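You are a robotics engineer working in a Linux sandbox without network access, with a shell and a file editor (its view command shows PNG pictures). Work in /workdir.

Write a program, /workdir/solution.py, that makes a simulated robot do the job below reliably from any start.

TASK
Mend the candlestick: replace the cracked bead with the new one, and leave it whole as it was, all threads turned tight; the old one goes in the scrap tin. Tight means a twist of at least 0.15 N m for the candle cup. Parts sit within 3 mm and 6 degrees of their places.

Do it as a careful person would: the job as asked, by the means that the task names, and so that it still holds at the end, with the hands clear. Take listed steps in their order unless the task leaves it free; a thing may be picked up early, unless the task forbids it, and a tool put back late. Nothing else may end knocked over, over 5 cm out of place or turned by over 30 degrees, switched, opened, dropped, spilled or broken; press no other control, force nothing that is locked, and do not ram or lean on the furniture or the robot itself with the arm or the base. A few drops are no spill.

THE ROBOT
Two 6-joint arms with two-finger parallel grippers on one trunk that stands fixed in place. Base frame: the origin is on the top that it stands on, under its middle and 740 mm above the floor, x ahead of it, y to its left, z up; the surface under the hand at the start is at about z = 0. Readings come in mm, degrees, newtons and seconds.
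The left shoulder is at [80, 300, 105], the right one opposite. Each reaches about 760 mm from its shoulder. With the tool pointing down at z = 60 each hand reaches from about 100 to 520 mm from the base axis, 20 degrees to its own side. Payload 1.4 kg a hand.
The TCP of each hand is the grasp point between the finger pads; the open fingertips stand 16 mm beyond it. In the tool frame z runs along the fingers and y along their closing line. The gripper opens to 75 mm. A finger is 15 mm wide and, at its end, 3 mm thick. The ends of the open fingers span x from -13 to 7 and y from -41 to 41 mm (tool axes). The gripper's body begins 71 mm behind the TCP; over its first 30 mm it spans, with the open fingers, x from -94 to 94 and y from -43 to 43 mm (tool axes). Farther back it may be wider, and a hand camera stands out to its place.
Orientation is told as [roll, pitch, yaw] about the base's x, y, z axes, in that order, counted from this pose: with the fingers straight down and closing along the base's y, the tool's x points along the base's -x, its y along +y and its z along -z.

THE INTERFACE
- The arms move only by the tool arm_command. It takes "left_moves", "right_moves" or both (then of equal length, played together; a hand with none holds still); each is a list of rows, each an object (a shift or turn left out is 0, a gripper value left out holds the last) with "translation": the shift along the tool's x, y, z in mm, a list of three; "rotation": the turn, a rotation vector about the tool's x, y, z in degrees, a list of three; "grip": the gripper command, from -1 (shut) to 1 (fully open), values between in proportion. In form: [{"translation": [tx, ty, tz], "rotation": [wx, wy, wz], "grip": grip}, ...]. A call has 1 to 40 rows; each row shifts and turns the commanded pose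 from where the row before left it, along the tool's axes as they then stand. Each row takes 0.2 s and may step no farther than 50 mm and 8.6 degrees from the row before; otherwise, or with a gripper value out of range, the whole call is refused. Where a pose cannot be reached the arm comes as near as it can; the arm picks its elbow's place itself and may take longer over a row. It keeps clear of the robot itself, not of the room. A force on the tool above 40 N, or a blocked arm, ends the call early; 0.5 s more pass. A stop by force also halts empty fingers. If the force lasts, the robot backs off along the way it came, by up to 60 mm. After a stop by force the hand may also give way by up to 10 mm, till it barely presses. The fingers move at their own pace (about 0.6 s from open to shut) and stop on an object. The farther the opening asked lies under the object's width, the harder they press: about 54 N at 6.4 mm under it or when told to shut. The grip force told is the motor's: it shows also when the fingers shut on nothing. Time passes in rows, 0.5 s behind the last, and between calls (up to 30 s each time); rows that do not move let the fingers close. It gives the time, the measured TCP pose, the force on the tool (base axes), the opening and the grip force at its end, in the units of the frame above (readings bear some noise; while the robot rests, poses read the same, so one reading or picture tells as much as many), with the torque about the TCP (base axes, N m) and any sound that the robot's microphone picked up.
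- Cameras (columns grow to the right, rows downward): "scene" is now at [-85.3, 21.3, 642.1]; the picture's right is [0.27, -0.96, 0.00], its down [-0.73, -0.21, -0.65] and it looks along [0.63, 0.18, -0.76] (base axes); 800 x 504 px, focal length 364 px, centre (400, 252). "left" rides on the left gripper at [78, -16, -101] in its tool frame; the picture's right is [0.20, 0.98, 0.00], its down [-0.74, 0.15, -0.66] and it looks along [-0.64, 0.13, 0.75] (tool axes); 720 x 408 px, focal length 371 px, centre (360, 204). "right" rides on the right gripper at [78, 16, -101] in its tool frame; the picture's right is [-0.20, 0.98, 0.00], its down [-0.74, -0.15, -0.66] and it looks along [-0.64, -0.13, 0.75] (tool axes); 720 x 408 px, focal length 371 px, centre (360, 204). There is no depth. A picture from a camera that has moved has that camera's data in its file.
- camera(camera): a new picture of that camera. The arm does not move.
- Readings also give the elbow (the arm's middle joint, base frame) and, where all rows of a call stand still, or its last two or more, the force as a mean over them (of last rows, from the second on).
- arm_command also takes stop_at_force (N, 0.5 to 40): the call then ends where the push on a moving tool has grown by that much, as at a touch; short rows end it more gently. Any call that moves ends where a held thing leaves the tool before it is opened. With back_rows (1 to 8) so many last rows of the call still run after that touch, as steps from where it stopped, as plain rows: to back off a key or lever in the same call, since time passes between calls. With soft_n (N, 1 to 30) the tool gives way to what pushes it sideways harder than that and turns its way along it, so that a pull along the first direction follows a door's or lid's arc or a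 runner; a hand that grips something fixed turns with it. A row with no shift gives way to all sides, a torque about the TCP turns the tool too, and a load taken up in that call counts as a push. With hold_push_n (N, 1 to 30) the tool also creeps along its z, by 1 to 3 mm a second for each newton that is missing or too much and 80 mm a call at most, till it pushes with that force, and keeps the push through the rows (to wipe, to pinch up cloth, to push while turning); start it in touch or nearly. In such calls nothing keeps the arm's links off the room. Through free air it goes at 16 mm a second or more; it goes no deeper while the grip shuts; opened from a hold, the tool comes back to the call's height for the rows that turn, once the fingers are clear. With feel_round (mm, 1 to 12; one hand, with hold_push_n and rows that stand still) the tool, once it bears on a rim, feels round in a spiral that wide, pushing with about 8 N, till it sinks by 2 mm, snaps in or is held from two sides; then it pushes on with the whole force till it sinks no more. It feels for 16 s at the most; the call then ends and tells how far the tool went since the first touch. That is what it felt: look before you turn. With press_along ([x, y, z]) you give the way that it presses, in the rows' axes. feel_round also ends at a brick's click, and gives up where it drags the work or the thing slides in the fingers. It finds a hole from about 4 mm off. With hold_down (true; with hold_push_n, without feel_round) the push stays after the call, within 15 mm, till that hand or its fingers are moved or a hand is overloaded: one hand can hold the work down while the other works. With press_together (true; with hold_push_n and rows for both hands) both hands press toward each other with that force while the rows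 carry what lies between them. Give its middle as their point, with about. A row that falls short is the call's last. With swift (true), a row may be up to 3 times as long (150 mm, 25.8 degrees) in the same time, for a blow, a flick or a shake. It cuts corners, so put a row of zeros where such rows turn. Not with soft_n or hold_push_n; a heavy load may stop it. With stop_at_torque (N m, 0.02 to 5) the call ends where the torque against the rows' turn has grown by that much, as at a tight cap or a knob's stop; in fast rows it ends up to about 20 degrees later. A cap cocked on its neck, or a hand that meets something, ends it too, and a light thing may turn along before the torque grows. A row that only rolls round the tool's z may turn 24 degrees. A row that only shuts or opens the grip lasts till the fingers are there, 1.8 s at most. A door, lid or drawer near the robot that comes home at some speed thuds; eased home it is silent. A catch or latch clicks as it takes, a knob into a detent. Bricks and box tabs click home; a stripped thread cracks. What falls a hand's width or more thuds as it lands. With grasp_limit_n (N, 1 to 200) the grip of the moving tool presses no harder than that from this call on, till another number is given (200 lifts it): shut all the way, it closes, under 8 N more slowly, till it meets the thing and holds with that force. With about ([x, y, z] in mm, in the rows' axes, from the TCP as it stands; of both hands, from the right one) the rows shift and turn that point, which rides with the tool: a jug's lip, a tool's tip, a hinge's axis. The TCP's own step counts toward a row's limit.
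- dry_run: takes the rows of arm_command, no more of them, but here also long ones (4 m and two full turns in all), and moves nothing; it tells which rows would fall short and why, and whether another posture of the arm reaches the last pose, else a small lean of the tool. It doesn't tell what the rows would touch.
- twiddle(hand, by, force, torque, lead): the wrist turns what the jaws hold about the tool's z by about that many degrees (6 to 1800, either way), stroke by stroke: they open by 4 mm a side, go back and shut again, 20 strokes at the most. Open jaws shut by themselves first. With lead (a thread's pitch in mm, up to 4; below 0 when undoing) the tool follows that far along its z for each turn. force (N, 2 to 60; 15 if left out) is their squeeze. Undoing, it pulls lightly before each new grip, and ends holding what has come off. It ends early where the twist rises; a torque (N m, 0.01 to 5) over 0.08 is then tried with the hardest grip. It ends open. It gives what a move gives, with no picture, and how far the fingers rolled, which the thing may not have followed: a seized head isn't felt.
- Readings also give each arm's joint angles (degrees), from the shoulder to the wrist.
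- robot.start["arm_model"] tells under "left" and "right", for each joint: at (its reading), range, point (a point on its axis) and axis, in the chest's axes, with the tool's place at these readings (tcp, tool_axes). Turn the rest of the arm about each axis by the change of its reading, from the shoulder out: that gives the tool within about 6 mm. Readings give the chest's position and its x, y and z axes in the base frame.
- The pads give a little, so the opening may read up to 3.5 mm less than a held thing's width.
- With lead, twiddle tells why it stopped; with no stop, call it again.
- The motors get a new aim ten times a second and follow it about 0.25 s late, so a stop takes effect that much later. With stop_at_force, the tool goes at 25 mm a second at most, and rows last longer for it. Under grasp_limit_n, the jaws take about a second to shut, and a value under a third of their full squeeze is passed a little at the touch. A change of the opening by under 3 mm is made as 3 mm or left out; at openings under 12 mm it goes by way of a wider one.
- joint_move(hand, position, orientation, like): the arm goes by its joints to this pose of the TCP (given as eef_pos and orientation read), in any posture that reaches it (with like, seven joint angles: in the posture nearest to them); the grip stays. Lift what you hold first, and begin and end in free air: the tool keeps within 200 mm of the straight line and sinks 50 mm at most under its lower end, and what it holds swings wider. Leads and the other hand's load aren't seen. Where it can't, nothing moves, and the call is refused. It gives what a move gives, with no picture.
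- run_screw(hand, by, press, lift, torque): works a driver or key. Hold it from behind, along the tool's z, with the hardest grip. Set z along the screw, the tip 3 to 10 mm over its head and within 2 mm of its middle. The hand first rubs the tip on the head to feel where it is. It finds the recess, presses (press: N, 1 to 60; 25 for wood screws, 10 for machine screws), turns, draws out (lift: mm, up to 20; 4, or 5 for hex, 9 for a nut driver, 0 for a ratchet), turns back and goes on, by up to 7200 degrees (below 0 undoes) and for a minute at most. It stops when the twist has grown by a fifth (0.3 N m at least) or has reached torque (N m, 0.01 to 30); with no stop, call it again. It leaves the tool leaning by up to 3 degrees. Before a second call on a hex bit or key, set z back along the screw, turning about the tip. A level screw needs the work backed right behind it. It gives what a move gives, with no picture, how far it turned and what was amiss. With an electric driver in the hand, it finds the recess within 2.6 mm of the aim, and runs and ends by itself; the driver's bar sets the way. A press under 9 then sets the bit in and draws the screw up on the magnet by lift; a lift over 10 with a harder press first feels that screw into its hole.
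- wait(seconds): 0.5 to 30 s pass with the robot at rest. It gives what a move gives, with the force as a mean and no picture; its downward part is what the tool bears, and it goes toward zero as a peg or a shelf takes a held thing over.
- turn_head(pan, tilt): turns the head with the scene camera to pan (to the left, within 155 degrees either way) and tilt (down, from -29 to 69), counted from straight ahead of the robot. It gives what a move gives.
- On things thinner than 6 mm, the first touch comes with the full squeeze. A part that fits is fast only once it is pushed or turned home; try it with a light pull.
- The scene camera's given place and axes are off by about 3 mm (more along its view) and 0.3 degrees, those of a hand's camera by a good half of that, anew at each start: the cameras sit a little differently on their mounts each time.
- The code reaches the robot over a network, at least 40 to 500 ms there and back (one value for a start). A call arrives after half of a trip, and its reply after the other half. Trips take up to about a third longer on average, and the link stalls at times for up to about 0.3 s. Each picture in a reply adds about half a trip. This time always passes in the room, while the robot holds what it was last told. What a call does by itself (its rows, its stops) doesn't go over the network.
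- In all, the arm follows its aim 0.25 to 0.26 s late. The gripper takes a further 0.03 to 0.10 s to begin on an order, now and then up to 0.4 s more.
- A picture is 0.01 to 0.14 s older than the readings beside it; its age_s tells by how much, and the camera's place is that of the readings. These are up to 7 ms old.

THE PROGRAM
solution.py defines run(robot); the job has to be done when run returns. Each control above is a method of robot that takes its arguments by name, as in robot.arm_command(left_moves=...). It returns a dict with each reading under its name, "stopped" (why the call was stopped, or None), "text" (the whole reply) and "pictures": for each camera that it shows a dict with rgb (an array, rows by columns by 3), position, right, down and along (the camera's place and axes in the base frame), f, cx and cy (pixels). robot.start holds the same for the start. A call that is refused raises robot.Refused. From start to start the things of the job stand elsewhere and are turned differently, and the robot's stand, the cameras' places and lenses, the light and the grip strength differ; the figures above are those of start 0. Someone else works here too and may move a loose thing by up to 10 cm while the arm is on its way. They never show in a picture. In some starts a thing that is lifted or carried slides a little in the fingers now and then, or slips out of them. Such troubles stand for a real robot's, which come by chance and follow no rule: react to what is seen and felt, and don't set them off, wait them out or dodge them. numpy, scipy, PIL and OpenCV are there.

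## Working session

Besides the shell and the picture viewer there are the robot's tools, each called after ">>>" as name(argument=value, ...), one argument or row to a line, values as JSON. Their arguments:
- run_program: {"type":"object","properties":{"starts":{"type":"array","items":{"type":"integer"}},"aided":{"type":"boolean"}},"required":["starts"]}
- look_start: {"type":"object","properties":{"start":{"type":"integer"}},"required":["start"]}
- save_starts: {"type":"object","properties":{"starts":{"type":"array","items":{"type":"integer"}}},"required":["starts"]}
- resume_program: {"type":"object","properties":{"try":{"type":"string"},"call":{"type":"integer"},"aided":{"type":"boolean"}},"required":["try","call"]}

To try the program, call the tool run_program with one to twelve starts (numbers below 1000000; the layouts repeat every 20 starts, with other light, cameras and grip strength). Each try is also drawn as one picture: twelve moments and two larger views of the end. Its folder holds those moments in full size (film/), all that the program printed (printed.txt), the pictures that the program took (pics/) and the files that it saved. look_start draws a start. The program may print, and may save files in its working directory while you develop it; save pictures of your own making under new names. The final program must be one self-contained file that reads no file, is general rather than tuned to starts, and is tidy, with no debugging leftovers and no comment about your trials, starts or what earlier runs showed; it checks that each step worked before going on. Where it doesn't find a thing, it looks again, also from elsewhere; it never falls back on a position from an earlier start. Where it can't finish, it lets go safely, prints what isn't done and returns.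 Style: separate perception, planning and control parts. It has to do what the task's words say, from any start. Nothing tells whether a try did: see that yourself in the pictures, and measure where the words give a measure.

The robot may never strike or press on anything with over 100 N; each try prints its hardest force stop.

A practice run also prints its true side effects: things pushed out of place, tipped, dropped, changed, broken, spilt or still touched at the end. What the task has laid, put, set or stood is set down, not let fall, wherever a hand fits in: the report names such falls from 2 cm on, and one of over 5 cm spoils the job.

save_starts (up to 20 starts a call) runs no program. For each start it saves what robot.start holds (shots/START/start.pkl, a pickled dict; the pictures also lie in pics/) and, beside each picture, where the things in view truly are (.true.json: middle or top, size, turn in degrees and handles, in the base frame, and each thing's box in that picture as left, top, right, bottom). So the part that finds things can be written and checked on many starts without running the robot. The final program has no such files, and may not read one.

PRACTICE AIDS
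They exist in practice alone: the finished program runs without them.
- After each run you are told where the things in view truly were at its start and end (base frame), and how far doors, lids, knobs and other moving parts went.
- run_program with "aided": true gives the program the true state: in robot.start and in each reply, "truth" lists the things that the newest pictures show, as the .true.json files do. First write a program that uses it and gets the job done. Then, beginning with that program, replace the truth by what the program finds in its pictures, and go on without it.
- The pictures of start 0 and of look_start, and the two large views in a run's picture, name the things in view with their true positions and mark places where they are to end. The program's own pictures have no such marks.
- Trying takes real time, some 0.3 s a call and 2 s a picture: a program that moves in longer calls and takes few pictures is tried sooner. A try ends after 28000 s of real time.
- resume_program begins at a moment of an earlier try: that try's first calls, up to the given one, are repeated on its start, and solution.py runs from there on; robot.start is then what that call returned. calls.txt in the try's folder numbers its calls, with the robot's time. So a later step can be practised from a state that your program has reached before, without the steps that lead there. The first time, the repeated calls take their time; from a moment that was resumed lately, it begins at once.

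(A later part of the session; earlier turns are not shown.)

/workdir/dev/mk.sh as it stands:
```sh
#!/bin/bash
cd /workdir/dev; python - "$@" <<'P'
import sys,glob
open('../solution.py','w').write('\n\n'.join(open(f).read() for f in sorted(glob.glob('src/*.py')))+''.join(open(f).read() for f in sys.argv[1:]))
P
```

```bash
cd /workdir/dev; cat src/70_scout.py src/40_things.py src/30_outlines.py
```

```text
# ======================================================================================
# Control, part 2: moving the cameras about, to keep the layout up to date.
# ======================================================================================


class Scout:
    """Calibrates the arms, takes them from place to place and looks for things."""

    GOOD_FIT, FAIR_FIT, FAINT_FIT = 0.23, 0.18, 0.11

    def __init__(self, robot):
        self.robot = robot
        self.left, self.right = self.arms = [Arm(robot, side) for side in ("left", "right")]
        self.left.other, self.right.other = self.right, self.left
        self.calibration = None
        self.layout = Layout(LEAFLET_ABOUT, Tabletop(), list(AS_FOUND), {})
        self.plan = {arm: Planner(arm, self.layout) for arm in self.arms}

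    def calibrate(self):
        """Both hands photograph the leaflet from many poses, high above everything on the table."""
        for arm in self.arms:
            arm.line(make_pose(arm.pose[:3, 3] + (-50, 25 * arm.model.sign, 60), leaning(0, 22)), 25)
            arm.move(self.plan[arm].swing(arm.goal_pose, self.plan[arm].high_pose(35)), arm.FULL_OPENING)
        self.robot.turn_head(pan=5, tilt=50)
        for attempt in range(3):
            self.calibration = Calibration({arm.side: arm.model for arm in self.arms}, self._scene_picture())
            for arm in self.arms:
                planner = self.plan[arm]
                for pose in planner.calibration_poses(np.random.default_rng(attempt)):
                    arm.move(planner.swing(arm.goal_pose, pose))
                    self.calibration.add(arm.side, *arm.snapshot())
                arm.move(planner.swing(arm.goal_pose, planner.high_pose(35)))
            self.calibration.locate_cameras()
            if self.calibration.locate_leaflet():
                self.calibration.refine()
                if min(self.calibration.refine().values()) >= 6:
                    self.layout.leaflet = self.calibration.leaflet
                    return
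        raise Trouble("the arms could not be calibrated on the leaflet")

    def survey(self):
        """Finds the candlestick, the tin and the new bead, and takes the table's height from the foot."""
        self._search_stick()
        self.locate_tin()
        self._search_new_bead()
        self.layout.pad = at_height(self.layout.loose[NEW_BEAD][:3, 3], 0)
        self.locate_stick(depth=16)
        self.calibration.lower_world(self.layout.stick[2])
        self.layout.stick[2] = 0
        self._scene_view()

    def go(self, arm, pose, opening=None):
        legs = self.plan[arm].route(pose, max(arm.opening, opening or 0))
        if legs is None:
            raise Trouble(f"the {arm.side} hand has no clear way")
        for leg in legs:
            arm.move(leg, opening)

    def rest(self, arm):
        pose = self.plan[arm].high_pose(35)
        if np.abs(pose - arm.goal_pose).max() > 20:
            self.go(arm, pose)

    def edges(self, view, target=None):
        """The edges in a view, but for those that the arms cover: all of them, or those before a target."""
        spheres = np.vstack([piece for arm in self.arms for piece in arm_spheres(arm, arm.pose, arm.opening)])
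        if target is not None:
            spheres = spheres[(spheres[:, :2] - target[:2]) @ unit(target[:2] - view.origin[:2]) < 10]
        return Edges(view, covered_by(view, spheres))

    def locate_stick(self, arm=None, depth=5):
        """Measures where the candlestick stands, if possible by this hand; gives the views."""
        profile = self.layout.profile
        for _ in range(3):
            edges = self._look_at(at_height(self.layout.stick, 85), 290, (20, 10, 32, 0), ["stack"], arm)
            pose, score = fit_outline(profile, make_pose(at_height(self.layout.stick, 0)), edges, (15, 15, depth))
            if score > self.GOOD_FIT:
                self.layout.stick = pose[:3, 3]
                return edges
            self._search_stick()
        raise Trouble("the candlestick was not found")

    def confirm_stick(self, arm, depth=0):
        """The candlestick's place by one look from where the hand is, and the edges in that view."""
        layout, edges = self.layout, self.edges(arm.look(), self.layout.stick)
        pose, score = sight(layout.profile, make_pose(layout.stick), edges, (12, depth, 6))
        if score < self.GOOD_FIT:
            raise Trouble("the candlestick is not where it was")
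        return pose[:3, 3], edges

    def confirm_top(self, arm):
        """Corrects the candlestick's place, and makes sure that its topmost part is on it."""
        layout = self.layout
        layout.stick, edges = self.confirm_stick(arm)
        if not sits_on_rod(layout.threaded[-1], layout.seat(len(layout.threaded) - 1), [edges]):
            raise Trouble(f"the {layout.threaded[-1].name} is not on the rod")

    def locate_part(self, part):
        """Measures where a loose part stands: where two lines of sight cross, or one meets its level."""
        pose = self.layout.loose[part]
        edges = self._look_at(part.middle(pose), 260, (32, 44, 22, 56), [part])
        fits = [sight(part.profile, pose, one, (16, 8, 12)) for one in edges]
        if min(score for _, score in fits) < self.GOOD_FIT:
            del self.layout.loose[part]
            raise Trouble(f"the {part.name} is not where it was")
        eyes, middles = np.array([one.view.origin for one in edges]), np.array([part.middle(fit) for fit, _ in fits])
        if len(edges) == 2:
            middle = crossing(eyes, middles - eyes)
        else:
            middle = edges[0].view.on_level(edges[0].view.project(middles[0]), part.middle(pose)[2])
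        self.layout.loose[part] = shifted(pose, middle - part.middle(pose))

    def confirm_part(self, arm, part):
        """Corrects a loose part's place, across the line of sight, by a look from where the hand is."""
        pose = self.layout.loose.pop(part)
        pose, score = sight(part.profile, pose, self.edges(arm.look(), pose[:3, 3]), (10, 0, 9))
        if score < self.GOOD_FIT:
            raise Trouble(f"the {part.name} is not where it was")
        self.layout.loose[part] = pose

    def locate_rod(self, arm, watcher):
        """Corrects the candlestick's place by the cameras of both hands, which are level with its tip."""
        layout = self.layout
        edges = [self.edges(camera.look(), layout.stick) for camera in (arm, watcher)]
        stick, score = find_rod(layout.profile, layout.stick, edges)
        if score < self.FAIR_FIT:
            raise Trouble("the candlestick is not where it was")
        layout.stick = stick
        return edges[1].view

    def measure_hold(self, arm, view):
        """Corrects the held part's place between the pads by a view from the side; gives that place."""
        pose, score = fit_outline(arm.held.profile, arm.pose @ arm.hold, [Edges(view, finger_mask(view))],
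                                  (13, 0, 9), trust=0.5)
        if score < self.FAINT_FIT:
            raise Trouble(f"the {arm.held.name} is not seen in the jaws")
        arm.hold = inverse(arm.pose) @ pose
        return pose[:3, 3]

    def check_stack(self):
        """Looks again at the candlestick, and at whether the part taken to be topmost is there."""
        layout, edges = self.layout, self.locate_stick()
        if layout.threaded and not sits_on_rod(layout.threaded[-1], layout.seat(len(layout.threaded) - 1), edges):
            layout.threaded.pop()

    def finds_on_rod(self, part):
        """Whether a part that has gone astray has slid on to the rod, as the next one there."""
        layout, count = self.layout, len(self.layout.threaded)
        if part not in AS_FOUND[count:count + 1] + MENDED[count:count + 1]:
            return False
        if part is CUP:
            layout.cup_turns = THREAD_TURNS
        edges = self.locate_stick()
        return sits_on_rod(part, layout.seat(count), edges)

    def finds_in_tin(self):
        """Whether there is a green bead in the tin."""
        self.locate_tin()
        views = itertools.islice(self._overviews(self.right), 3)
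        return any(apart(place, self.layout.tin) < 45 for view in views
                   for place in find_green_beads(view, self.layout.leaflet, 16))

    def find_on_table(self, part):
        """Looks closely at whatever lies on the table and is not accounted for."""
        layout, tried = self.layout, []
        for view in self._overviews(self.left):
            hidden = self.edges(view).hidden | covered_by_posts(view, layout.posts(["table"]))
            places = find_green_beads(view, layout.leaflet) if part in (OLD_BEAD, NEW_BEAD) else []
            for place in places + layout.tabletop.spots(view, hidden)[:2]:
                taken = tried + [layout.stick, layout.tin] + [pose[:3, 3] for pose in layout.loose.values()]
                if min(apart(place, other) for other in taken) > 22:
                    tried.append(place)
                    layout.loose[part] = make_pose(place)
                    with contextlib.suppress(Trouble):
                        return self.locate_part(part)
                    layout.loose.pop(part, None)
        raise Trouble(f"the {part.name} was not found")

    def locate_tin(self):
        for view in self._overviews(self.right):
            place = find_tin(self.edges(view), self.layout.leaflet)
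            if place is not None:
                self.layout.tin = place
                return
        raise Trouble("the scrap tin was not found")

    def _search_stick(self):
        for view in self._overviews(self.left):
            pose, score = search_outline(self.layout.profile, [self.edges(view)], WORK_AREA, 45)
            if score > self.GOOD_FIT:
                self.layout.stick = pose[:3, 3]
                return
        raise Trouble("the candlestick was not found")

    def _search_new_bead(self):
        layout = self.layout
        for view in self._overviews(self.left):
            old = view.on_level(view.project(layout.stick + 50 * UP), 20)
            for place in find_green_beads(view, layout.leaflet):
                if min(apart(place, old), apart(place, layout.tin) - 30) > 30:
                    layout.loose[NEW_BEAD] = make_pose(at_height(place, 6))
                    return
        raise Trouble("the new bead was not found")

    def _look_at(self, target, distance, dips, without, preferred=None):
        """Views of the target from two sides, by whichever free hand has room for them; else the head's view."""
        options = {arm: self.plan[arm].look_poses(target, distance, dips, without)
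                   for arm in self.arms if not arm.held}
        arm = max(options, key=lambda option: (len(options[option]), option is preferred))
        edges = []
        for pose in options[arm]:
            self.go(arm, pose, arm.FULL_OPENING)
            edges.append(self.edges(arm.look(), target))
        return edges or [self.edges(self._scene_view())]

    def _overviews(self, arm):
        """Wide views of the table: from the head, and from the hands for as long as more are wanted."""
        yield self._scene_view()
        for arm in (arm, arm.other):
            for idle in (arm.other, arm):
                self.rest(idle)
            yield self._scene_view()
            for pose in self.plan[arm].overview_poses():
                self.go(arm, pose)
                yield arm.look()
                yield self._scene_view()

    def _scene_picture(self):
        return self.robot.camera(camera="scene")["pictures"]["scene"]

    def _scene_view(self):
        view = self.calibration.scene_view(self._scene_picture())
        self.layout.tabletop.add(view)
        self.layout.wall = max(self.layout.wall, self.layout.tabletop.left_edge())
        return view
# ======================================================================================
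# Perception, part 3: finding things on the table.
# ======================================================================================

LEAFLET_HALF_SIZE = np.array([235.0, 170.0])
WORK_AREA = [np.array([x, y, 0.0]) for x in range(110, 480, 90) for y in range(-160, 320, 90)]


def covered_by(view, spheres):
    """Mask of the pixels that these spheres (rows of x, y, z, radius) cover."""
    mask = np.zeros(view.rgb.shape[:2], np.uint8)
    depths = apply(inverse(view.pose), spheres[:, :3])[:, 2]
    for pixel, depth, radius in zip(view.project(spheres[:, :3]), depths, spheres[:, 3]):
        if depth > radius + 45:
            cv2.circle(mask, tuple(int(n) for n in pixel), int(1.2 * view.focal * radius / depth), 1, -1)
    return mask > 0


def covered_by_posts(view, posts):
    """Mask of the pixels that these upright cylinders (rows of x, y, radius, top) cover."""
    mask = np.zeros(view.rgb.shape[:2], np.uint8)
    for x, y, radius, top in posts:
        rims = np.array([(x, y, z) + radius * ahead(angle) for angle in range(0, 360, 20) for z in (0, top)])
        if apply(inverse(view.pose), rims)[:, 2].min() > 20:
            cv2.fillConvexPoly(mask, cv2.convexHull(np.int32(view.project(rims))), 1)
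    return mask > 0


def finger_mask(view):
    """Mask of what is as dark as the fingers, with its edges."""
    level = cv2.GaussianBlur(view.rgb.max(axis=2), (0, 0), 0.8)
    dark = np.uint8(level < 0.3 * np.percentile(level, 80))
    return cv2.dilate(cv2.morphologyEx(dark, cv2.MORPH_OPEN, np.ones((5, 5))), np.ones((7, 7))) > 0


def search_outline(profile, edges, places, reach):
    """The best fit of an upright shape within reach (mm) of any of these places."""
    fits = [fit_outline(profile, make_pose(place), edges, (reach, reach, 0), finest=1.5) for place in places]
    return max(fits, key=lambda fit: fit[1])


def find_rod(profile, stick, edges):
    """The candlestick's place where the sights of two level views to its upper end cross."""
    eyes = np.array([one.view.origin for one in edges]) * (1, 1, 0)
    for reach in (15, 4):
        fits = [sight(upper_end(profile), make_pose(stick), one, (reach, 0, 2.5)) for one in edges]
        places = np.array([pose[:3, 3] for pose, _ in fits]) * (1, 1, 0)
        stick = at_height(crossing(eyes, places - eyes), stick[2])
    return stick, min(score for _, score in fits)


def bare_rod_support(edges, seat, length):
    """How well the view shows both edges of the bare rod, over this length above a place on it."""
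    sideways = ahead(heading_of(seat - edges.view.origin) + 90)
    axis = seat + np.arange(2, length - 1.5, 0.5)[:, None] * UP
    shifts = np.arange(-2, 2.1, 0.25)[:, None] * sideways
    supports = [edges.support(axis + side * ROD_RADIUS * sideways, np.tile(UP, (len(axis), 1)), shifts, 0.8)
                for side in (-0.95, 0.95)]
    return np.mean(supports, axis=2).min(axis=0).max()


def sits_on_rod(part, seat, edges):
    """Whether the views show this part at this place, rather than bare rod (which the cup's flutes mimic)."""
    _, support = fit_outline(part.profile, make_pose(seat), edges, (1, 1, 3), finest=0.5)
    if part is not CUP:
        support -= np.mean([bare_rod_support(one, seat, part.height) for one in edges])
    return support > 0.15


def colour_mask(view, colour):
    red, green, blue = np.moveaxis(cv2.GaussianBlur(view.rgb, (0, 0), 1).astype(np.float32), 2, 0)
    mask = red > 2.2 * green + 8 if colour == "red" else green > 1.15 * np.maximum(red, blue) + 6
    return cv2.morphologyEx(mask.astype(np.uint8), cv2.MORPH_CLOSE, np.ones((5, 5), np.uint8))


def shows_tin(edges, place):
    """Whether the red of the tin reaches all round this place, as far as that can be seen."""
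    rows, columns = np.nonzero(colour_mask(edges.view, "red"))
    pixels = np.c_[columns, rows]
    pixels = pixels[np.linalg.norm((edges.view.on_level(pixels, 15) - place)[:, :2], axis=1) < 95]
    ring = np.array([at_height(place + 32 * ahead(angle), z) for angle in range(0, 360, 15) for z in (4, 28)])
    seen = edges.view.project(ring[edges.sees(ring)])
    if len(pixels) < 1000 or len(seen) < 10:
        return False
    hull = cv2.convexHull(np.float32(pixels))
    return np.mean([cv2.pointPolygonTest(hull, pixel, False) > 0 for pixel in seen]) > 0.9


def coloured_blobs(view, colour, height, leaflet):
    """Places and areas (square mm) of the red or green patches, taken to lie at this height."""
    blobs = []
    for contour in cv2.findContours(colour_mask(view, colour), cv2.RETR_EXTERNAL, cv2.CHAIN_APPROX_SIMPLE)[0]:
        pixels = cv2.convexHull(contour)[:, 0]
        moments = cv2.moments(np.float32(view.on_level(pixels, height)[:, :2]))
        if moments["m00"] > 100 and view.shows(pixels).all():
            place = np.array([moments["m10"], moments["m01"], 0]) / moments["m00"] + height * UP
            if np.linalg.norm(place) < 800 and not behind_leaflet(view.origin, place, leaflet):
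                blobs.append((at_height(place, 0), moments["m00"]))
    return sorted(blobs, key=lambda blob: -blob[1])


def behind_leaflet(eye, point, leaflet):
    first, last = apply(inverse(leaflet), [eye, point])
    if not first[2] < 0 < last[2]:
        return False
    return np.all(np.abs(first + (last - first) * first[2] / (first[2] - last[2]))[:2] < LEAFLET_HALF_SIZE)


def find_tin(edges, leaflet):
    """The place of the tin, if the view shows all of it."""
    for place, area in coloured_blobs(edges.view, "red", 15, leaflet):
        round_it = np.array([place + 70 * ahead(angle) for angle in range(0, 360, 20)])
        if 7500 < area < 16000 and edges.sees(round_it).all():
            return place
    return None


def find_green_beads(view, leaflet, height=20):
    return [place for place, area in coloured_blobs(view, "green", height, leaflet) if 850 < area < 4000]


class Tabletop:
    """Where the bare wood of the table has been seen."""

    CELL, CORNER, CELLS = 5.0, np.array([-100.0, -700.0]), (160, 280)

    def __init__(self):
        self.bare = np.zeros(self.CELLS, bool)
        self.points = np.dstack([*(np.indices(self.CELLS) * self.CELL + self.CORNER[:, None, None]),
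                                 np.zeros(self.CELLS)])

    def add(self, view):
        pixels = np.float32(view.project(self.points))
        colour = np.log(cv2.remap(cv2.GaussianBlur(view.rgb, (0, 0), 1.5), pixels, None, cv2.INTER_LINEAR) + 4.0)
        warmth, greenness = colour[..., 0] - colour[..., 2], colour[..., 1] - colour[..., ::2].mean(axis=2)
        middle = view.shows(pixels) & (np.linalg.norm(self.points - (200, 0, 0), axis=2) < 200)
        usual = np.median(warmth[middle])
        self.bare |= (view.shows(pixels) & (np.abs(warmth - usual - 0.1) < 0.32)
                      & (np.abs(greenness - np.median(greenness[middle])) < 0.1))

    def left_edge(self):
        """How far to the left the table has been seen to reach; there it meets the wall."""
        strip = (self.points[:, 0, 0] > 380) & (self.points[:, 0, 0] < 600)
        return max(self.points[0, self.bare[strip].mean(axis=0) > 0.5, 1], default=0)

    def spots(self, view, hidden):
        """Places where something that stands out from the wood lies on what was bare table, the boldest first."""
        pixels = np.float32(view.project(self.points + 10 * UP))
        blur = 0.3 * self.CELL * view.focal / view.origin[2]
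        colour = np.log(cv2.GaussianBlur(np.float32(view.rgb), (0, 0), blur) + 10)
        colour = cv2.remap(colour, pixels, None, cv2.INTER_LINEAR)
        contrast = np.abs(colour - ndimage.median_filter(colour, (17, 17, 1))).max(axis=2)
        seen = cv2.remap(np.uint8(~hidden), pixels, None, cv2.INTER_NEAREST) > 0
        inside = ndimage.binary_erosion(seen & ndimage.binary_closing(self.bare, iterations=3), iterations=2)
        boldness = ndimage.gaussian_filter(np.maximum(contrast - 0.1, 0) * inside, 2)
        peaks = (boldness == ndimage.maximum_filter(boldness, 11)) & (boldness > 0.015)
        return list(self.points[peaks][np.argsort(-boldness[peaks])])

    def is_bare(self, place, radius):
        near = np.linalg.norm(self.points[..., :2] - place[:2], axis=2) < radius
        return self.bare[near].sum() > 0.96 * np.pi * (radius / self.CELL) ** 2
# ======================================================================================
# Perception, part 2: fitting the outline of a turned shape to the edges in pictures.
# ======================================================================================


def outline(profile, eye, spacing=1.5):
    """The edges that an eye sees of a turned shape: points and directions, in the shape's frame."""
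    profile = profile[np.r_[True, np.linalg.norm(np.diff(profile, axis=0), axis=1) > 1e-6]]
    steps = np.diff(profile, axis=0)
    normals = unit(steps)[:, ::-1] * (1, -1)
    distance, bearing = np.hypot(eye[0], eye[1]), np.arctan2(eye[1], eye[0])
    # A band between two corners faces the eye where  across * cos(angle from the eye) > rise.
    across = normals[:, 0] * distance
    rise = normals[:, 0] * profile[:-1, 0] + normals[:, 1] * (profile[:-1, 1] - eye[2])
    rows = []                                     # radius, height, angle, and the edge's direction
    for n, (radius, height) in enumerate(profile):
        angles = np.linspace(-np.pi, np.pi, int(2 * np.pi * radius / spacing), endpoint=False)
        bands = slice(max(n - 1, 0), n + 1)
        facing = across[bands, None] * np.cos(angles) > rise[bands, None]
        sharp = len(facing) == 1 or normals[n - 1] @ normals[n] < 0.72
        rows += [(radius, height, angle, 0, 1, 0) for angle in angles[facing.any(0) & (sharp | ~facing.all(0))]]
    for n in np.flatnonzero(np.abs(rise) < across):
        count = max(1, round(np.linalg.norm(steps[n]) / spacing))
        rows += [(*(profile[n] + steps[n] * (k + 0.5) / count), side * np.arccos(rise[n] / across[n]),
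                  steps[n, 0], 0, steps[n, 1]) for k in range(count) for side in (-1, 1)]
    radius, height, angle, outward, around, upward = np.array(rows).T
    c, s = np.cos(angle + bearing), np.sin(angle + bearing)
    points = np.c_[radius * c, radius * s, height]
    directions = unit(np.c_[outward * c - around * s, outward * s + around * c, upward])
    way = points[:, None] + unit(eye - points)[:, None] * np.geomspace(1.5, 120, 36)[:, None]
    reach = np.interp(way[..., 2], profile[:, 1] + 1e-6 * np.arange(len(profile)), profile[:, 0], 0, 0)
    seen = np.all(np.hypot(way[..., 0], way[..., 1]) > reach - 0.4, axis=1)
    return points[seen], directions[seen]


class Edges:
    """The colour edges of one view, at several sharpnesses."""

    def __init__(self, view, hidden=None):
        self.view = view
        self.hidden = np.zeros(view.rgb.shape[:2], bool) if hidden is None else hidden
        self.tensors = {}

    def _tensor(self, blur):
        """For each pixel xx, xy and yy of the colour's slope, scaled to about 1 on the crest of an edge."""
        if blur not in self.tensors:
            colour = cv2.GaussianBlur(self.view.rgb.astype(np.float32), (0, 0), blur)
            grey = colour.mean(axis=2, keepdims=True)
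            x, y = (cv2.Sobel(colour - 0.6 * grey, cv2.CV_32F, n, 1 - n, ksize=1) * np.hypot(blur, 1.0)
                    / (grey + 0.25 * grey.mean()) for n in (1, 0))
            tensor = np.dstack([(x * x).sum(2), (x * y).sum(2), (y * y).sum(2)])
            strength = tensor[..., 0] + tensor[..., 2]
            strength = (strength + cv2.dilate(strength, np.ones((2 * round(blur) + 1,) * 2))) / 2
            tensor /= (strength + 0.05 * np.sqrt(strength) + 0.03 ** 2)[..., None]
            tensor[self.hidden] = 0
            self.tensors[blur] = tensor
        return self.tensors[blur]

    def sees(self, points):
        pixels = np.float32(self.view.project(points))[None]
        return cv2.remap(np.uint8(~self.hidden), pixels, None, cv2.INTER_NEAREST)[0] > 0

    def support(self, points, directions, shifts, blur):
        """For each shift of the edge points, how well each lies on an edge that runs its way."""
        along = unit(np.einsum("nij,nj->ni", pixel_slopes(self.view, points), directions)).astype(np.float32)
        local = (np.float32(apply(inverse(self.view.pose), points).T)
                 + np.float32(shifts @ self.view.pose[:3, :3])[..., None])
        flat = self.view.focal * local[:, :2] / np.maximum(local[:, 2:], 1)
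        columns, rows = (np.float32(flat[:, n] + self.view.centre[n]) for n in (0, 1))
        xx, xy, yy = np.moveaxis(cv2.remap(self._tensor(blur), columns, rows, cv2.INTER_LINEAR), 2, 0)
        lengthwise = xx * along[:, 0] ** 2 + 2 * xy * along[:, 0] * along[:, 1] + yy * along[:, 1] ** 2
        return xx + yy - 2 * lengthwise


def outline_support(profile, pose, edges, shifts, blur_mm):
    """Mean support of what the views see of a shape's outline, for each shift along its own axes."""
    total, count, turn = np.zeros(len(shifts)), 0, pose[:3, :3].T
    for view_edges in edges:
        eye = apply(inverse(pose), view_edges.view.origin)
        points, directions = outline(profile, eye, max(1.2, blur_mm))
        pixels = blur_mm * view_edges.view.focal / np.linalg.norm(eye)
        blur = 0.8 * 1.6 ** np.clip(round(np.log(pixels / 0.8) / np.log(1.6)), 0, 4)
        total += view_edges.support(apply(pose, points), directions @ turn, shifts @ turn, blur).sum(axis=1)
        count += len(points) * max(view_edges.sees(apply(pose, points)).mean(), 0.3)
    return total / count


def fit_outline(profile, pose, edges, reach, finest=0.2, trust=0.0):
    """The pose of a shape that fits the views best, and how well (0 to 1).

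    It is sought within reach (mm along the pose's x, y, z). A fit that lies more than a few
    millimetres from the given pose has to be better by the share trust.
    """
    spans = np.array(reach, float)
    step, best = max(0.5, 2 * finest), np.zeros(3)
    while np.prod(2 * (spans // step) + 1) > 4000:
        step *= 1.15
    ranges = [np.arange(-(span // step), span // step + 1) * step for span in spans]
    while True:
        offsets = np.array(list(itertools.product(*ranges)))
        scores = outline_support(profile, pose, edges, offsets, 0.7 * step)
        nearness = np.exp(-np.sum((best + offsets) ** 2, axis=1) / 50)
        winner = np.argmax(scores * (1 + trust * nearness))
        pose, best = pose @ make_pose(offsets[winner]), best + offsets[winner]
        if step <= finest:
            return pose, scores[winner]
        step /= 2
        ranges = [[k * step for k in range(-3, 4) if abs(at + k * step) <= span] for at, span in zip(best, spans)]


def sight(profile, pose, edges, reach):
    """Like fit_outline in one view: reach is across it, along it and up."""
    away = -apply(inverse(pose), edges.view.origin)
    spin = make_pose(np.zeros(3), rot(2, heading_of(away) - 90))
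    fitted, score = fit_outline(profile, pose @ spin, [edges], reach)
    return fitted @ inverse(spin), score
```

```bash
cd /workdir/dev; cat src/50_planning.py; cat exp/harness.py
```

```text
# ======================================================================================
# Planning: what stands where, and poses and routes that keep clear of it.
# ======================================================================================

GRASP_DEPTH = 9.0                                 # from the TCP toward the fingertips to a part's axis
FINGER_SPHERES = np.array([                       # tool x, distance from the pad, tool z, radius
    (-1, 1, 11, 5), (-10, 2, 2, 6), (1, 2, -1, 6), (-21, 4, -14, 9), (-3, 4, -16, 9), (-33, 8, -34, 12),
    (-16, 9, -33, 12), (0, 9, -33, 12), (-4, 17, -53, 15), (-30, 15, -54, 14), (-56, 10, -56, 11),
    (-80, 6, -59, 10)], float)
HAND_SPHERES = np.array([(x, y, -83, 14) for x in (-82, -44, -5) for y in (-34, -11, 11, 34)]
                        + [(-44, 0, -112, 36), (-44, 0, -160, 42), (20, 0, -104, 20), (50, 0, -106, 20)], float)
CAMERA_SPHERES = np.array([(86, -28, -110, 19), (86, -8, -110, 19)], float)
OFF_ROD, OFF_TABLE = (55, 12), (50, 35)           # how far back and up the hand waits before a grasp
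ROBOT_POSTS = [(0, 0, 50, 650), (60, 300, 60, 110), (60, -300, 60, 110)]


@dataclass
class Layout:
    """What the robot knows of the table. Places and poses are those of the middles of undersides."""

    leaflet: np.ndarray
    tabletop: Tabletop
    threaded: list
    loose: dict
    stick: np.ndarray = None
    tin: np.ndarray = None
    pad: np.ndarray = None
    wall: float = 520.0                           # its y, to the left of the table
    cup_turns: float = 0.0                        # by which the cup has been unscrewed

    @property
    def cup_rise(self):
        return np.clip(self.cup_turns, 0, THREAD_TURNS) * THREAD_PITCH

    @property
    def profile(self):
        return stack_profile(self.threaded, self.cup_rise)

    def seat(self, count):
        """The place of the part that has so many others under it on the rod."""
        return self.stick + (stack_height(MENDED[:count]) + self.cup_rise * (MENDED[count] is CUP)) * UP

    def cup_grip(self, heading):
        """The pose in which the jaws hold the cup by its lip."""
        return make_pose(self.stick + (stack_height(MENDED) - 3.5 + self.cup_rise) * UP, leaning(heading, 45))

    def posts(self, without=()):
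        """The obstacles as upright cylinders: rows of x, y, radius and top."""
        posts = list(ROBOT_POSTS)
        if self.stick is not None:
            tiers = [(47, 7), (36, 14), (25, 20)]
            if "stack" not in without:
                tiers += [(14, stack_height([])), (ROD_RADIUS, ROD_TOP)]
                tiers += [(part.radius, stack_height(self.threaded[:n + 1])) for n, part in enumerate(self.threaded)]
            posts += [(*self.stick[:2], *tier) for tier in tiers]
        if self.tin is not None and "tin" not in without:
            posts.append((*self.tin[:2], 72, 28))
        if self.pad is not None and "pad" not in without:
            posts.append((*self.pad[:2], 64, 8))
        if "table" not in without:
            posts.append((0, 0, 2000, 0))
        for part, pose in self.loose.items():
            if part not in without:
                upright, (x, y, z) = abs(pose[2, 2]) > 0.9, part.middle(pose)
                posts.append((x, y, part.radius, z + part.height / 2) if upright
                             else (x, y, np.hypot(part.radius, part.height / 2), z + part.radius))
        return np.array(posts, float)

    def gaps(self, points, without=()):
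        """How far each point is from the nearest obstacle."""
        posts = self.posts(without)
        aside = np.linalg.norm(points[:, None, :2] - posts[:, :2], axis=2) - posts[:, 2]
        return np.hypot(np.maximum(aside, 0), np.maximum(points[:, None, 2] - posts[:, 3], 0)).min(axis=1)


def arm_spheres(arm, pose, opening):
    """The hand with what it holds, the forearm and the upper arm, each as rows of x, y, z and radius."""
    pieces = [HAND_SPHERES, CAMERA_SPHERES * (1, arm.model.sign, 1, 1)]
    pieces += [(FINGER_SPHERES + (0, opening / 2, 0, 0)) * (1, side, 1, 1) for side in (-1, 1)]
    if arm.held:
        radius, height = arm.held.radius - 6, arm.held.height
        rims = [ahead(angle) * radius + z * UP for angle in range(0, 360, 45) for z in (6, height / 2, height - 6)]
        pieces.append(np.c_[apply(arm.hold, rims), np.full(len(rims), 6)])
    hand = np.vstack(pieces)
    hand[:, :3] = apply(pose, hand[:, :3])
    shoulder, elbow, hinge = arm.model.chain(arm.model.motors_for(pose))[2][1:4]
    return (hand, np.c_[np.linspace(elbow, hinge, 6), [58, 42, 42, 42, 42, 42]],
            np.c_[np.linspace(shoulder, elbow, 12), np.full(12, 37)])


def sphere_gaps(spheres, others):
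    """How far each of the spheres is from the nearest of the others."""
    return (cdist(spheres[:, :3], others[:, :3]) - others[:, 3]).min(axis=1) - spheres[:, 3]


def upright_grip(part, lean=None):
    """The pose of a part in the tool's frame, when it is taken as planned."""
    axes = leaning(0, part.lean if lean is None else lean)
    return inverse(make_pose(part.grip_height * UP - GRASP_DEPTH * axes[:, 2], axes))


def jaw_opening(part):
    return min(2 * part.radius + 22, 75)


def carrying(hold, place, heading):
    """The tool pose that puts a part, held in this way, upright at this place."""
    return make_pose(place, rot(2, heading)) @ inverse(hold)


def foot_press(stick, heading, out=24, height=19):
    """The pose in which the shut fingers, one above the other, bear on the dome of the foot."""
    axes = leaning(heading, 50) @ rot(2, 90)
    return make_pose(stick - out * ahead(heading) + height * UP - 16 * axes[:, 2], axes)


def backed_off(pose, back, up):
    return shifted(pose, up * UP - back * ahead(heading_of(pose[:3, 2])))


class Planner:
    """Chooses poses and routes for one arm."""

    MARGIN, OTHER_ARM_MARGIN, WORKING_ARM_MARGIN = 15.0, 25.0, 45.0

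    def __init__(self, arm, layout):
        self.arm, self.other, self.layout = arm, arm.other, layout
        self.model = arm.model

    def bearing(self, place):
        return heading_of(place - self.model.base)

    def gaps(self, poses, opening, without=(), other_poses=()):
        """For each pose, the least gap (mm) between the arm and anything else."""
        arms = [arm_spheres(self.arm, pose, opening) for pose in poses]
        spheres = np.vstack([piece for hand, forearm, _ in arms for piece in (hand, forearm)])
        local = apply(inverse(self.layout.leaflet), spheres[:, :3])
        outside = np.c_[np.abs(local[:, :2]) - LEAFLET_HALF_SIZE, -local[:, 2]]
        others = np.vstack([piece for pose in [self.other.pose, *other_poses]
                            for piece in arm_spheres(self.other, pose, self.other.opening)])
        margin = self.WORKING_ARM_MARGIN if other_poses else self.OTHER_ARM_MARGIN
        gaps = np.min([self.layout.gaps(spheres[:, :3], without) - spheres[:, 3],
                       np.linalg.norm(np.maximum(outside, 0), axis=1) - spheres[:, 3],
                       self.layout.wall - spheres[:, 1] - spheres[:, 3],
                       sphere_gaps(spheres, others) - margin], axis=0)
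        to_itself = [sphere_gaps(hand, upper_arm).min() for hand, _, upper_arm in arms]
        return np.minimum(gaps.reshape(len(poses), -1).min(axis=1), to_itself)

    def room(self, poses, opening, without=(), other_poses=()):
        """The least gap at any of these poses; -inf where one of them is out of reach."""
        if min(self.model.slack(pose) for pose in poses) < 2:
            return -np.inf
        return self.gaps(poses, opening, without, other_poses).min()

    def best_heading(self, place, poses_for, opening, without=(), offsets=range(-75, 76, 15), usual=0):
        """The heading, near the arm's own bearing, for which the given poses have the most room."""
        def merit(heading):
            room = self.room(poses_for(heading), opening, without)
            return min(room, 25) - 0.1 * abs(heading - bearing - usual) if room > 8 else -np.inf
        bearing = self.bearing(place)
        merits = {bearing + offset: merit(bearing + offset) for offset in offsets}
        best = max(merits, key=merits.get)
        return best if np.isfinite(merits[best]) else None

    def route(self, goal, opening):
        """Legs, each a list of poses, on the shortest clear way from where the hand is to the goal."""
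        ends = [self.arm.goal_pose, goal]
        end_gaps = self.gaps(ends, opening)

        def clear(poses):
            away = cdist([pose[:3, 3] for pose in poses], [end[:3, 3] for end in ends])
            need = np.minimum((end_gaps - 1.5 + 0.15 * away).min(axis=1), self.MARGIN)
            return np.all(self.gaps(poses, opening) >= need)

        for count in (0, 30, 120):
            stops = ends + [pose for pose in self._stops(ends, count) if self.model.slack(pose) > 3 and clear([pose])]
            angles = np.array([self.model.motors_for(pose) for pose in stops])
            costs, legs = cdist(angles, angles) + 15, {}
            for _ in range(300):
                before = dijkstra(costs, indices=0, return_predecessors=True)[1]
                if before[1] < 0:
                    break
                path = [1]
                while path[0] != 0:
                    path.insert(0, before[path[0]])
                for a, b in itertools.pairwise(path):
                    if (a, b) not in legs:
                        legs[a, b] = self.swing(stops[a], stops[b])
                        if not clear(legs[a, b]):
                            costs[a, b] = costs[b, a] = np.inf
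                            break
                else:
                    return [legs[pair] for pair in itertools.pairwise(path)]
        return None

    def _stops(self, ends, count):
        """Poses by which a route may go: back from and above its ends, scattered ones, and some near the ends."""
        if count == 0:
            return []
        stops = [backed_off(end, back, up) @ make_pose(np.zeros(3), rot(1, -up / 10)) for end in ends
                 for back in (0, 45, 100) for up in (0, 45, 100, 170) if back or up]
        chance, bearings = np.random.default_rng(count), [self.bearing(end[:3, 3]) for end in ends]
        for _ in range(count):
            bearing = chance.uniform(min(bearings) - 30, max(bearings) + 30)
            place = at_height(self.model.base + chance.uniform(200, 400) * ahead(bearing), chance.uniform(90, 330))
            stops.append(make_pose(place, leaning(bearing + chance.uniform(-40, 40), chance.uniform(25, 65))))
        for end in ends * (count // 2 - 15):
            stops.append(self.model.true_pose(self.model.motors_for(end) + chance.normal(0, chance.uniform(5, 25), 6)))
        return stops

    def swing(self, first, last):
        """Poses on the way that the joints take evenly, eased at both ends."""
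        a, b = self.model.motors_for(first), self.model.motors_for(last)
        count = len(blend(first, last, 20, 4.5)) + 1
        shares = (1 - np.cos(np.pi * np.arange(1, count + 1) / count)) / 2
        return [self.model.true_pose(a + (b - a) * share) for share in shares]

    def look_pose(self, target, distance, headings, dips, without, other_poses=()):
        """The first pose with room in which the camera sees the target between the open fingers."""
        eye = self.model.mount[:3, 3]
        sighted = eye + distance * unit(Calibration.OPEN_FINGERTIPS.mean(axis=0) - eye)
        for heading, dip in itertools.product(headings, dips):
            axes = leaning(heading, 57 - dip)
            pose = make_pose(target - axes @ sighted, axes)
            line = np.linspace(apply(pose, eye), target, 20)[:-4]
            if (self.layout.gaps(line, [*without, "table"]).min() > 15
                    and self.room([pose], 75, other_poses=other_poses) > 16):
                return pose
        return None

    def look_poses(self, target, distance, dips, without):
        """Poses for two looks at the target, one from each side; the nearer comes first."""
        offsets = np.array([28, 42, 56, 70, 85, 18])
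        poses = [self.look_pose(target, distance, self.bearing(target) + side * offsets, dips, without)
                 for side in (-1, 1)]
        if all(pose is None for pose in poses):
            poses = [self.look_pose(target, distance, [self.bearing(target)], dips, without)]
        return sorted((pose for pose in poses if pose is not None),
                      key=lambda pose: np.linalg.norm(pose[:3, 3] - self.arm.pose[:3, 3]))

    def watch_pose(self, other_poses):
        """A pose in which the camera sees the rod's tip from the side, while the other hand works there."""
        target, working = self.layout.stick + 150 * UP, other_poses[0][:3, 2]
        headings = self.bearing(target) + np.arange(-60, 61, 10)
        along = {heading: ahead(heading) @ ahead(heading_of(working)) for heading in headings}
        headings = sorted((h for h in headings if -0.88 < along[h] < 0.35), key=lambda h: abs(along[h] + 0.3))
        poses = (self.look_pose(target, distance, headings, (12, 24, 2), ["stack"], other_poses)
                 for distance in (240, 280))
        return next((pose for pose in poses if pose is not None), None)

    def stroke(self):
        """The first and last heading of the widest turn of the cup that the hand has room for."""
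        headings = self.bearing(self.layout.stick) + np.arange(-50, 51, 10)
        labels, count = ndimage.label([self.room([self.layout.cup_grip(h)], 55, ["stack"]) > 10 for h in headings])
        widest = headings[labels == np.bincount(labels)[1:].argmax() + 1] if count else []
        return (widest[0], widest[-1]) if len(widest) > 2 else None

    def overview_poses(self):
        """Poses from which the camera sees much of the table, from above."""
        poses = [self.high_pose(bearing, 280, 22) for bearing in (5, 40, -30, -60)]
        return [pose for pose in poses if self.room([pose], 75) > 15]

    def calibration_poses(self, chance):
        """Varied poses, from the arm's own side to the middle, that face the back of the table."""
        for y in np.linspace(330, 20, 10):
            while True:
                place = np.array([chance.uniform(220, 350), y * self.model.sign, chance.uniform(255, 320)])
                heading = heading_of(LEAFLET_ABOUT[:3, 3] - place) + chance.uniform(-25, 25)
                pose = make_pose(place, leaning(heading, chance.uniform(25, 48)) @ rot(2, chance.uniform(-25, 25)))
                if self.model.slack(pose) > 4:
                    yield pose
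                    break

    def high_pose(self, bearing, reach=230, lean=42):
        heading = bearing * self.model.sign
        return make_pose(at_height(self.model.base + reach * ahead(heading), 260), leaning(heading, lean))

    def parking_spot(self, part):
        """A bare place for a part, near the candlestick, that leaves room for all that is to come."""
        layout = self.layout
        spots = [at_height(self.model.base + reach * ahead(bearing * self.model.sign), 0)
                 for reach in range(240, 500, 15) for bearing in range(-85, 95, 3)]
        spots.sort(key=lambda spot: apart(spot, layout.stick) + 0.5 * apart(spot, self.model.base))
        for (spacing, room, lanes), spot in itertools.product([(50, 15, 1), (28, 10, 1), (24, 9, 0.75)], spots):
            if (layout.gaps(spot[None], ["table"])[0] > part.radius + spacing and self._leaves_room(spot, part, lanes)
                    and layout.tabletop.is_bare(spot, part.radius + spacing)):
                pose = carrying(upright_grip(part), spot, self.bearing(spot))
                if self.room([pose, backed_off(pose, *OFF_TABLE)], jaw_opening(part), ["table"]) > room:
                    return spot
        return None

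    def _leaves_room(self, spot, part, share):
        """Whether a part there stays out of the lanes to the things that are wanted before it."""
        layout, bases = self.layout, (self.model.base, self.other.model.base)
        lanes = [(layout.stick, base, 100, 220) for base in bases] + [(layout.tin, min(bases, key=lambda b: b[1]), 110, 160)]
        lanes += [(pose[:3, 3], self.model.base, other.radius + 42, 180) for other, pose in layout.loose.items()
                  if other not in MENDED or part not in MENDED or MENDED.index(other) < MENDED.index(part)]
        for place, base, width, length in lanes:
            way = unit(at_height(base - place, 0))
            if apart(spot, place + way * np.clip((spot - place) @ way, 0, length)) < share * width + part.radius:
                return False
        return True


# ---- development harness
import pickle, time, sys, traceback, functools
np.set_printoptions(suppress=True, linewidth=220, precision=1)
REC = {'fits': [], 'states': {}, 'views': []}
RESUME = None
import builtins
LOG = open('log.txt', 'w')
def print(*a, **k):
    t = ' '.join(str(x) for x in a).replace('; the commanded pose is now the measured one', '').replace('array', ''); LOG.write(t + '\n'); LOG.flush()
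    if not t.startswith((' ', '[')) or t.startswith('   >> MOVED'): builtins.print(SPY.n, t[-500:])
#RESUME#
PARTS = {p.name: p for p in AS_FOUND + [NEW_BEAD]}
TRUE = {'lower collar': 'silver collar', 'upper collar': 'silver collar', 'baluster': 'silver baluster', 'red bead': 'jasper bead'}
class Spy:
    def __init__(s, robot): s.r = robot; s.start = robot.start; s.Refused = robot.Refused; s.n = 0; s.pics = 0; s.t = 0; s.seen = {}; s.tw = 0; s.tws = []; s.feel = None; s.tcps = [robot.start['left_eef_pos'], robot.start['right_eef_pos']]
    def __getattr__(s, name):
        def call(**kw):
            r = getattr(s.r, name)(**kw); s.n += 1; s.t = r.get('time', s.t)
            if r.get('stopped') or r.get('sound'): print('   !!', s.n, s.t, r.get('stopped'), r.get('sound'), 'twist', r['left_wrist_torque'][2], 'w', r['left_grip_width'], r['right_grip_width'], 'yaw', r['left_orientation'][2])
            if 'left the tool' in (r.get('stopped') or ''):
                h = [TRUE.get(a.held.name, a.held.name) for a in MENDER.arms if a.held]; print('SLIP', h, r['left_eef_pos'], [(t['centre'], t['tilt']) for t in r.get('truth') or [] if t['name'] in h])
            if 'out of reach' in r.get('text', ''): print('   !! REACH', s.n, [l for l in r['text'].split(chr(10)) if 'out of reach' in l], r['left_eef_pos'], r['right_eef_pos'])
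            for t in r.get('truth') or []:
                if t['name'] == 'candlestick foot':
                    old = s.seen.setdefault('f', t['centre'])
                    if apart(old, t['centre']) > 1.5 or t['tilt'] > 1: print('   >> foot', s.n, old, t['centre'], t['tilt']); s.seen['f'] = t['centre']
            s.truth = r.get('truth') or []
            if name == 'arm_command': s.tws.append(r['left_wrist_torque'][2])
            if len(kw.get('left_moves') or []) > 5 and r['left_grip_width'] < 45: s.tw = r['left_wrist_torque'][2]
            if getattr(s, 'feel', None) is not None and name == 'arm_command':
                ts = {t['name']: t for t in s.truth if 'centre' in t}; c, ft = ts.get('candle cup'), ts.get('candlestick foot'); a = MENDER.left
                P = a.model.true_pose(a.model.solve(read_tool_pose(r, 'left')))
                print('   feel', (P - s.feel)[:3, 3], 'goal', (a.goal_pose - s.feel)[:2, 3], r['left_wrist_force'], c and ft and (np.subtract(c['centre'], ft['centre']) - (0, 0, 103.75), c['tilt'], ft['tilt']))
            if name == 'camera':
                s.pics += 1
                for p in r['pictures'].values(): p['n'] = s.pics; p['truth'] = r.get('truth') or []
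            tcps = [r.get(k + '_eef_pos') for k in ('left', 'right')] if 'left_eef_pos' in r else s.tcps
            held = [TRUE.get(a.held.name, a.held.name) for a in MENDER.arms if a.held] if 'MENDER' in globals() else []
            for t in s.truth:
                if 'centre' not in t or t['name'] in ('silver collar', 'stick tin'): continue
                old, was = s.seen.get(t['name'], (t['centre'], None))
                near = t['name'] in held or min(np.linalg.norm(np.subtract(p, t['centre'])) for p in tcps + s.tcps) < 70
                if np.linalg.norm(np.subtract(old, t['centre'])) > 8 and not near and not was and not (t['centre'][2] > 40 and 'foot' not in t['name']): print('   >> MOVED', t['name'], old, t['centre'], t.get('tilt'))
                s.seen[t['name']] = (t['centre'], near)
            s.tcps = tcps
            return r
        return call
_vi = View.__init__
def _view_init(s, picture, pose=None):
    _vi(s, picture, pose); s.n = picture.get('n'); s.truth = picture.get('truth', [])
    if pose is not None: REC['views'].append((s.n, s.pose, s.focal, s.centre, None, s.truth))
View.__init__ = _view_init
def _log(who, profile, pose, edges, P, sc, reach, tilt):
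    foot = profile[-1, 1] > 100
    mid = apply(P, [0, 0, (85 if foot else profile[-1, 1] / 2)])
    ts = [t for e in edges for t in e.view.truth if 'centre' in t and foot == ('foot' in t['name']) and t['name'] not in ('black bead pad', 'scrap tin')]
    t = min(ts, key=lambda t: np.linalg.norm(mid - t['centre'])) if ts else None
    d = inverse(pose) @ P
    if who != 'find_rod' or reach[0] < 6: print(f"   {who} #{[e.view.n for e in edges]} {sc:.2f} at {P[:3,3]} d {P[:3,3]-pose[:3,3]}", t and f"| {t['name']} err {mid - t['centre']} t{t.get('tilt')} y{t.get('yaw')}")
    REC['fits'].append(dict(who=who, profile=profile, guess=pose, pose=P, score=sc, truth=t, reach=reach, tilt=tilt,
        arms=[(a.pose, a.opening, a.held and a.held.name, a.hold) for a in MENDER.arms], threaded=[p.name for p in MENDER.layout.threaded],
        views=[(e.view.n, e.view.pose, e.view.focal, e.view.centre, np.packbits(e.hidden), e.view.truth) for e in edges]))
_fit, _sight = fit_outline, sight
def fit_outline(profile, pose, edges, reach, **kw):
    tilt = 0; P, sc = _fit(profile, pose, edges, reach, **kw); who = sys._getframe(1).f_code.co_name
    if 'finest' not in kw and who != 'sight': _log(who, profile, pose, edges, P, sc, reach, tilt)
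    return P, sc
def sight(profile, pose, edges, reach, **kw):
    tilt = 0; P, sc = _sight(profile, pose, edges, reach, **kw); _log(sys._getframe(1).f_code.co_name, profile, pose, [edges], P, sc, reach, tilt)
    return P, sc
def _plain(x):
    if isinstance(x, Part): return ('PART', x.name)
    if isinstance(x, list): return [_plain(v) for v in x]
    if isinstance(x, dict): return {_plain(k): _plain(v) for k, v in x.items()}
    return copy.deepcopy(x)
def _rich(x):
    if isinstance(x, tuple) and x[:1] == ('PART',): return PARTS[x[1]]
    if isinstance(x, list): return [_rich(v) for v in x]
    if isinstance(x, dict): return {_rich(k): _rich(v) for k, v in x.items()}
    return x
def _holders(M):
    c = M.scout.calibration
    return dict(M=M, S=M.scout, lay=M.layout, T=M.layout.tabletop, L=M.left, R=M.right, KL=M.left.model, KR=M.right.model, scene=c.scene, C=c)
def _snapshot(M):
    ok = (np.ndarray, bool, int, float, type(None), Part, np.floating, np.bool_)
    def good(v): return isinstance(v, ok) or (isinstance(v, list) and all(map(good, v))) or (isinstance(v, dict) and all(isinstance(k, (Part, str)) for k in v) and all(map(good, v.values())))
    return {n: {k: _plain(v) for k, v in vars(o).items() if good(v) and k not in ('rgb', 'points', 'reply')} for n, o in _holders(M).items()}
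def _trace(cls, names):
    for n in names:
        def wrap(f, n=n):
            @functools.wraps(f)
            def g(s, *a, **k):
                if n == 'next_step': REC['states'][SPY.n] = _snapshot(s); return f(s, *a, **k)
                n0 = SPY.n
                if n not in ('measure_hold', '_close_on', '_regrip_cup'): print(f"[{SPY.n} {SPY.t:.0f}s] {n}", *[getattr(x, 'name', None) or getattr(x, 'side', '') for x in a], *[x.held.name for x in a if getattr(x, 'held', None)], flush=True)
                if n == '_feel_for_hole' and a[0].held is CUP: SPY.feel = a[1]
                try: r = f(s, *a, **k)
                finally: SPY.feel = None
                if n == '_feel_for_hole': print('   passes', SPY.n - n0 - 1, (a[0].pose - a[1])[:3, 3])
                if n == '_close_on': print('   width', a[0].opening - 2 * a[1].radius)
                if n == 'measure_hold':
                    ts = [t for t in SPY.truth if 'centre' in t]; foot = [t for t in ts if 'foot' in t['name']]; h = max([t for t in ts if t['name'] == TRUE.get(a[0].held.name, a[0].held.name)], key=lambda t: t['centre'][2], default=None)
                    print('   offset', r - s.layout.stick - 170 * UP, foot and h and ('true', np.subtract(h['centre'], foot[0]['centre'])[:2], h['foot_top_z'][0] - 170, h['tilt']), 'hold', apply(a[0].hold, a[0].held.grip_height * UP))
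                if n == '_regrip_cup':
                    ts = {t['name']: t for t in SPY.truth if 'centre' in t}; c, ft = ts.get('candle cup'), ts.get('candlestick foot')
                    print('   cup', round(s.layout.cup_turns, 2), c and (c['yaw'], c['centre'][2]), ft and ft['yaw'], c and ft and (c['yaw'] - ft['yaw'] + 180) % 360 - 180, 'twist', SPY.tw)
                if n == '_release_cup':
                    ts = {t['name']: t for t in SPY.truth if 'centre' in t}; c, ft = ts.get('candle cup'), ts.get('candlestick foot')
                    print('CUP', round(s.layout.cup_turns, 2), c and ft and (c['yaw'] - ft['yaw'] + 180) % 360 - 180, 'from', REC.get('rel0'))
                if n == '_regrip_cup' and s.layout.cup_turns == 4: REC['rel0'] = c and ft and (c['yaw'] - ft['yaw'] + 180) % 360 - 180
                if n in ('finds_on_rod', 'finds_in_tin'): print('   ->', r)
                if n == '_turn_home': print('   home', r, SPY.n - n0 - 3, SPY.tws[-(SPY.n - n0 - 3):])
                if n == 'calibrate': c = s.calibration; print('  ', c.errors, c.leaflet[:3, 3])
                return r
            return g
        if hasattr(cls, n): setattr(cls, n, wrap(getattr(cls, n)))
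_trace(Mender, [n for n in vars(Mender) if callable(getattr(Mender, n)) and n[0] != '_'] + ['_feel_for_hole', '_hold_foot', '_close_on', '_regrip_cup', '_release_cup', '_turn_home'])
_trace(Scout, ['calibrate', 'survey', '_search_stick', '_search_new_bead', 'find_on_table', 'finds_on_rod', 'finds_in_tin', 'measure_hold'])
def run(robot):
    global SPY, MENDER; SPY = Spy(robot); t0 = time.process_time()
    try:
        if RESUME:
            old = pickle.load(open(f'/workdir/runs/{RESUME[0]}/log.pkl', 'rb')); SPY.start = {**old['start'], **{k: v for k, v in robot.start.items() if k != 'pictures'}}; SPY.n = RESUME[1]
            REC['start'] = old['start']; MENDER = M = Mender(SPY)
            M.scout.calibration = Calibration({a.side: a.model for a in M.arms}, SPY.start['pictures']['scene'])
            for n, o in _holders(M).items(): vars(o).update(_rich(old['states'][RESUME[1]][n]))
            (RESUME[2] if len(RESUME) > 2 else Mender.mend)(M)
        else:
            REC['start'] = {k: v for k, v in robot.start.items()}; MENDER = Mender(SPY); MENDER.mend()
    except Exception: print('CRASH ' + traceback.format_exc()[-900:])
    print('END', SPY.n, SPY.t, SPY.pics, 'cpu', round(time.process_time() - t0)); pickle.dump(REC, open('log.pkl', 'wb'))
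```

```bash
cd /workdir/dev; ./mk.sh exp/harness.py; python -c "import ast;ast.parse(open('../solution.py').read())"
```

```text
(no output)
```

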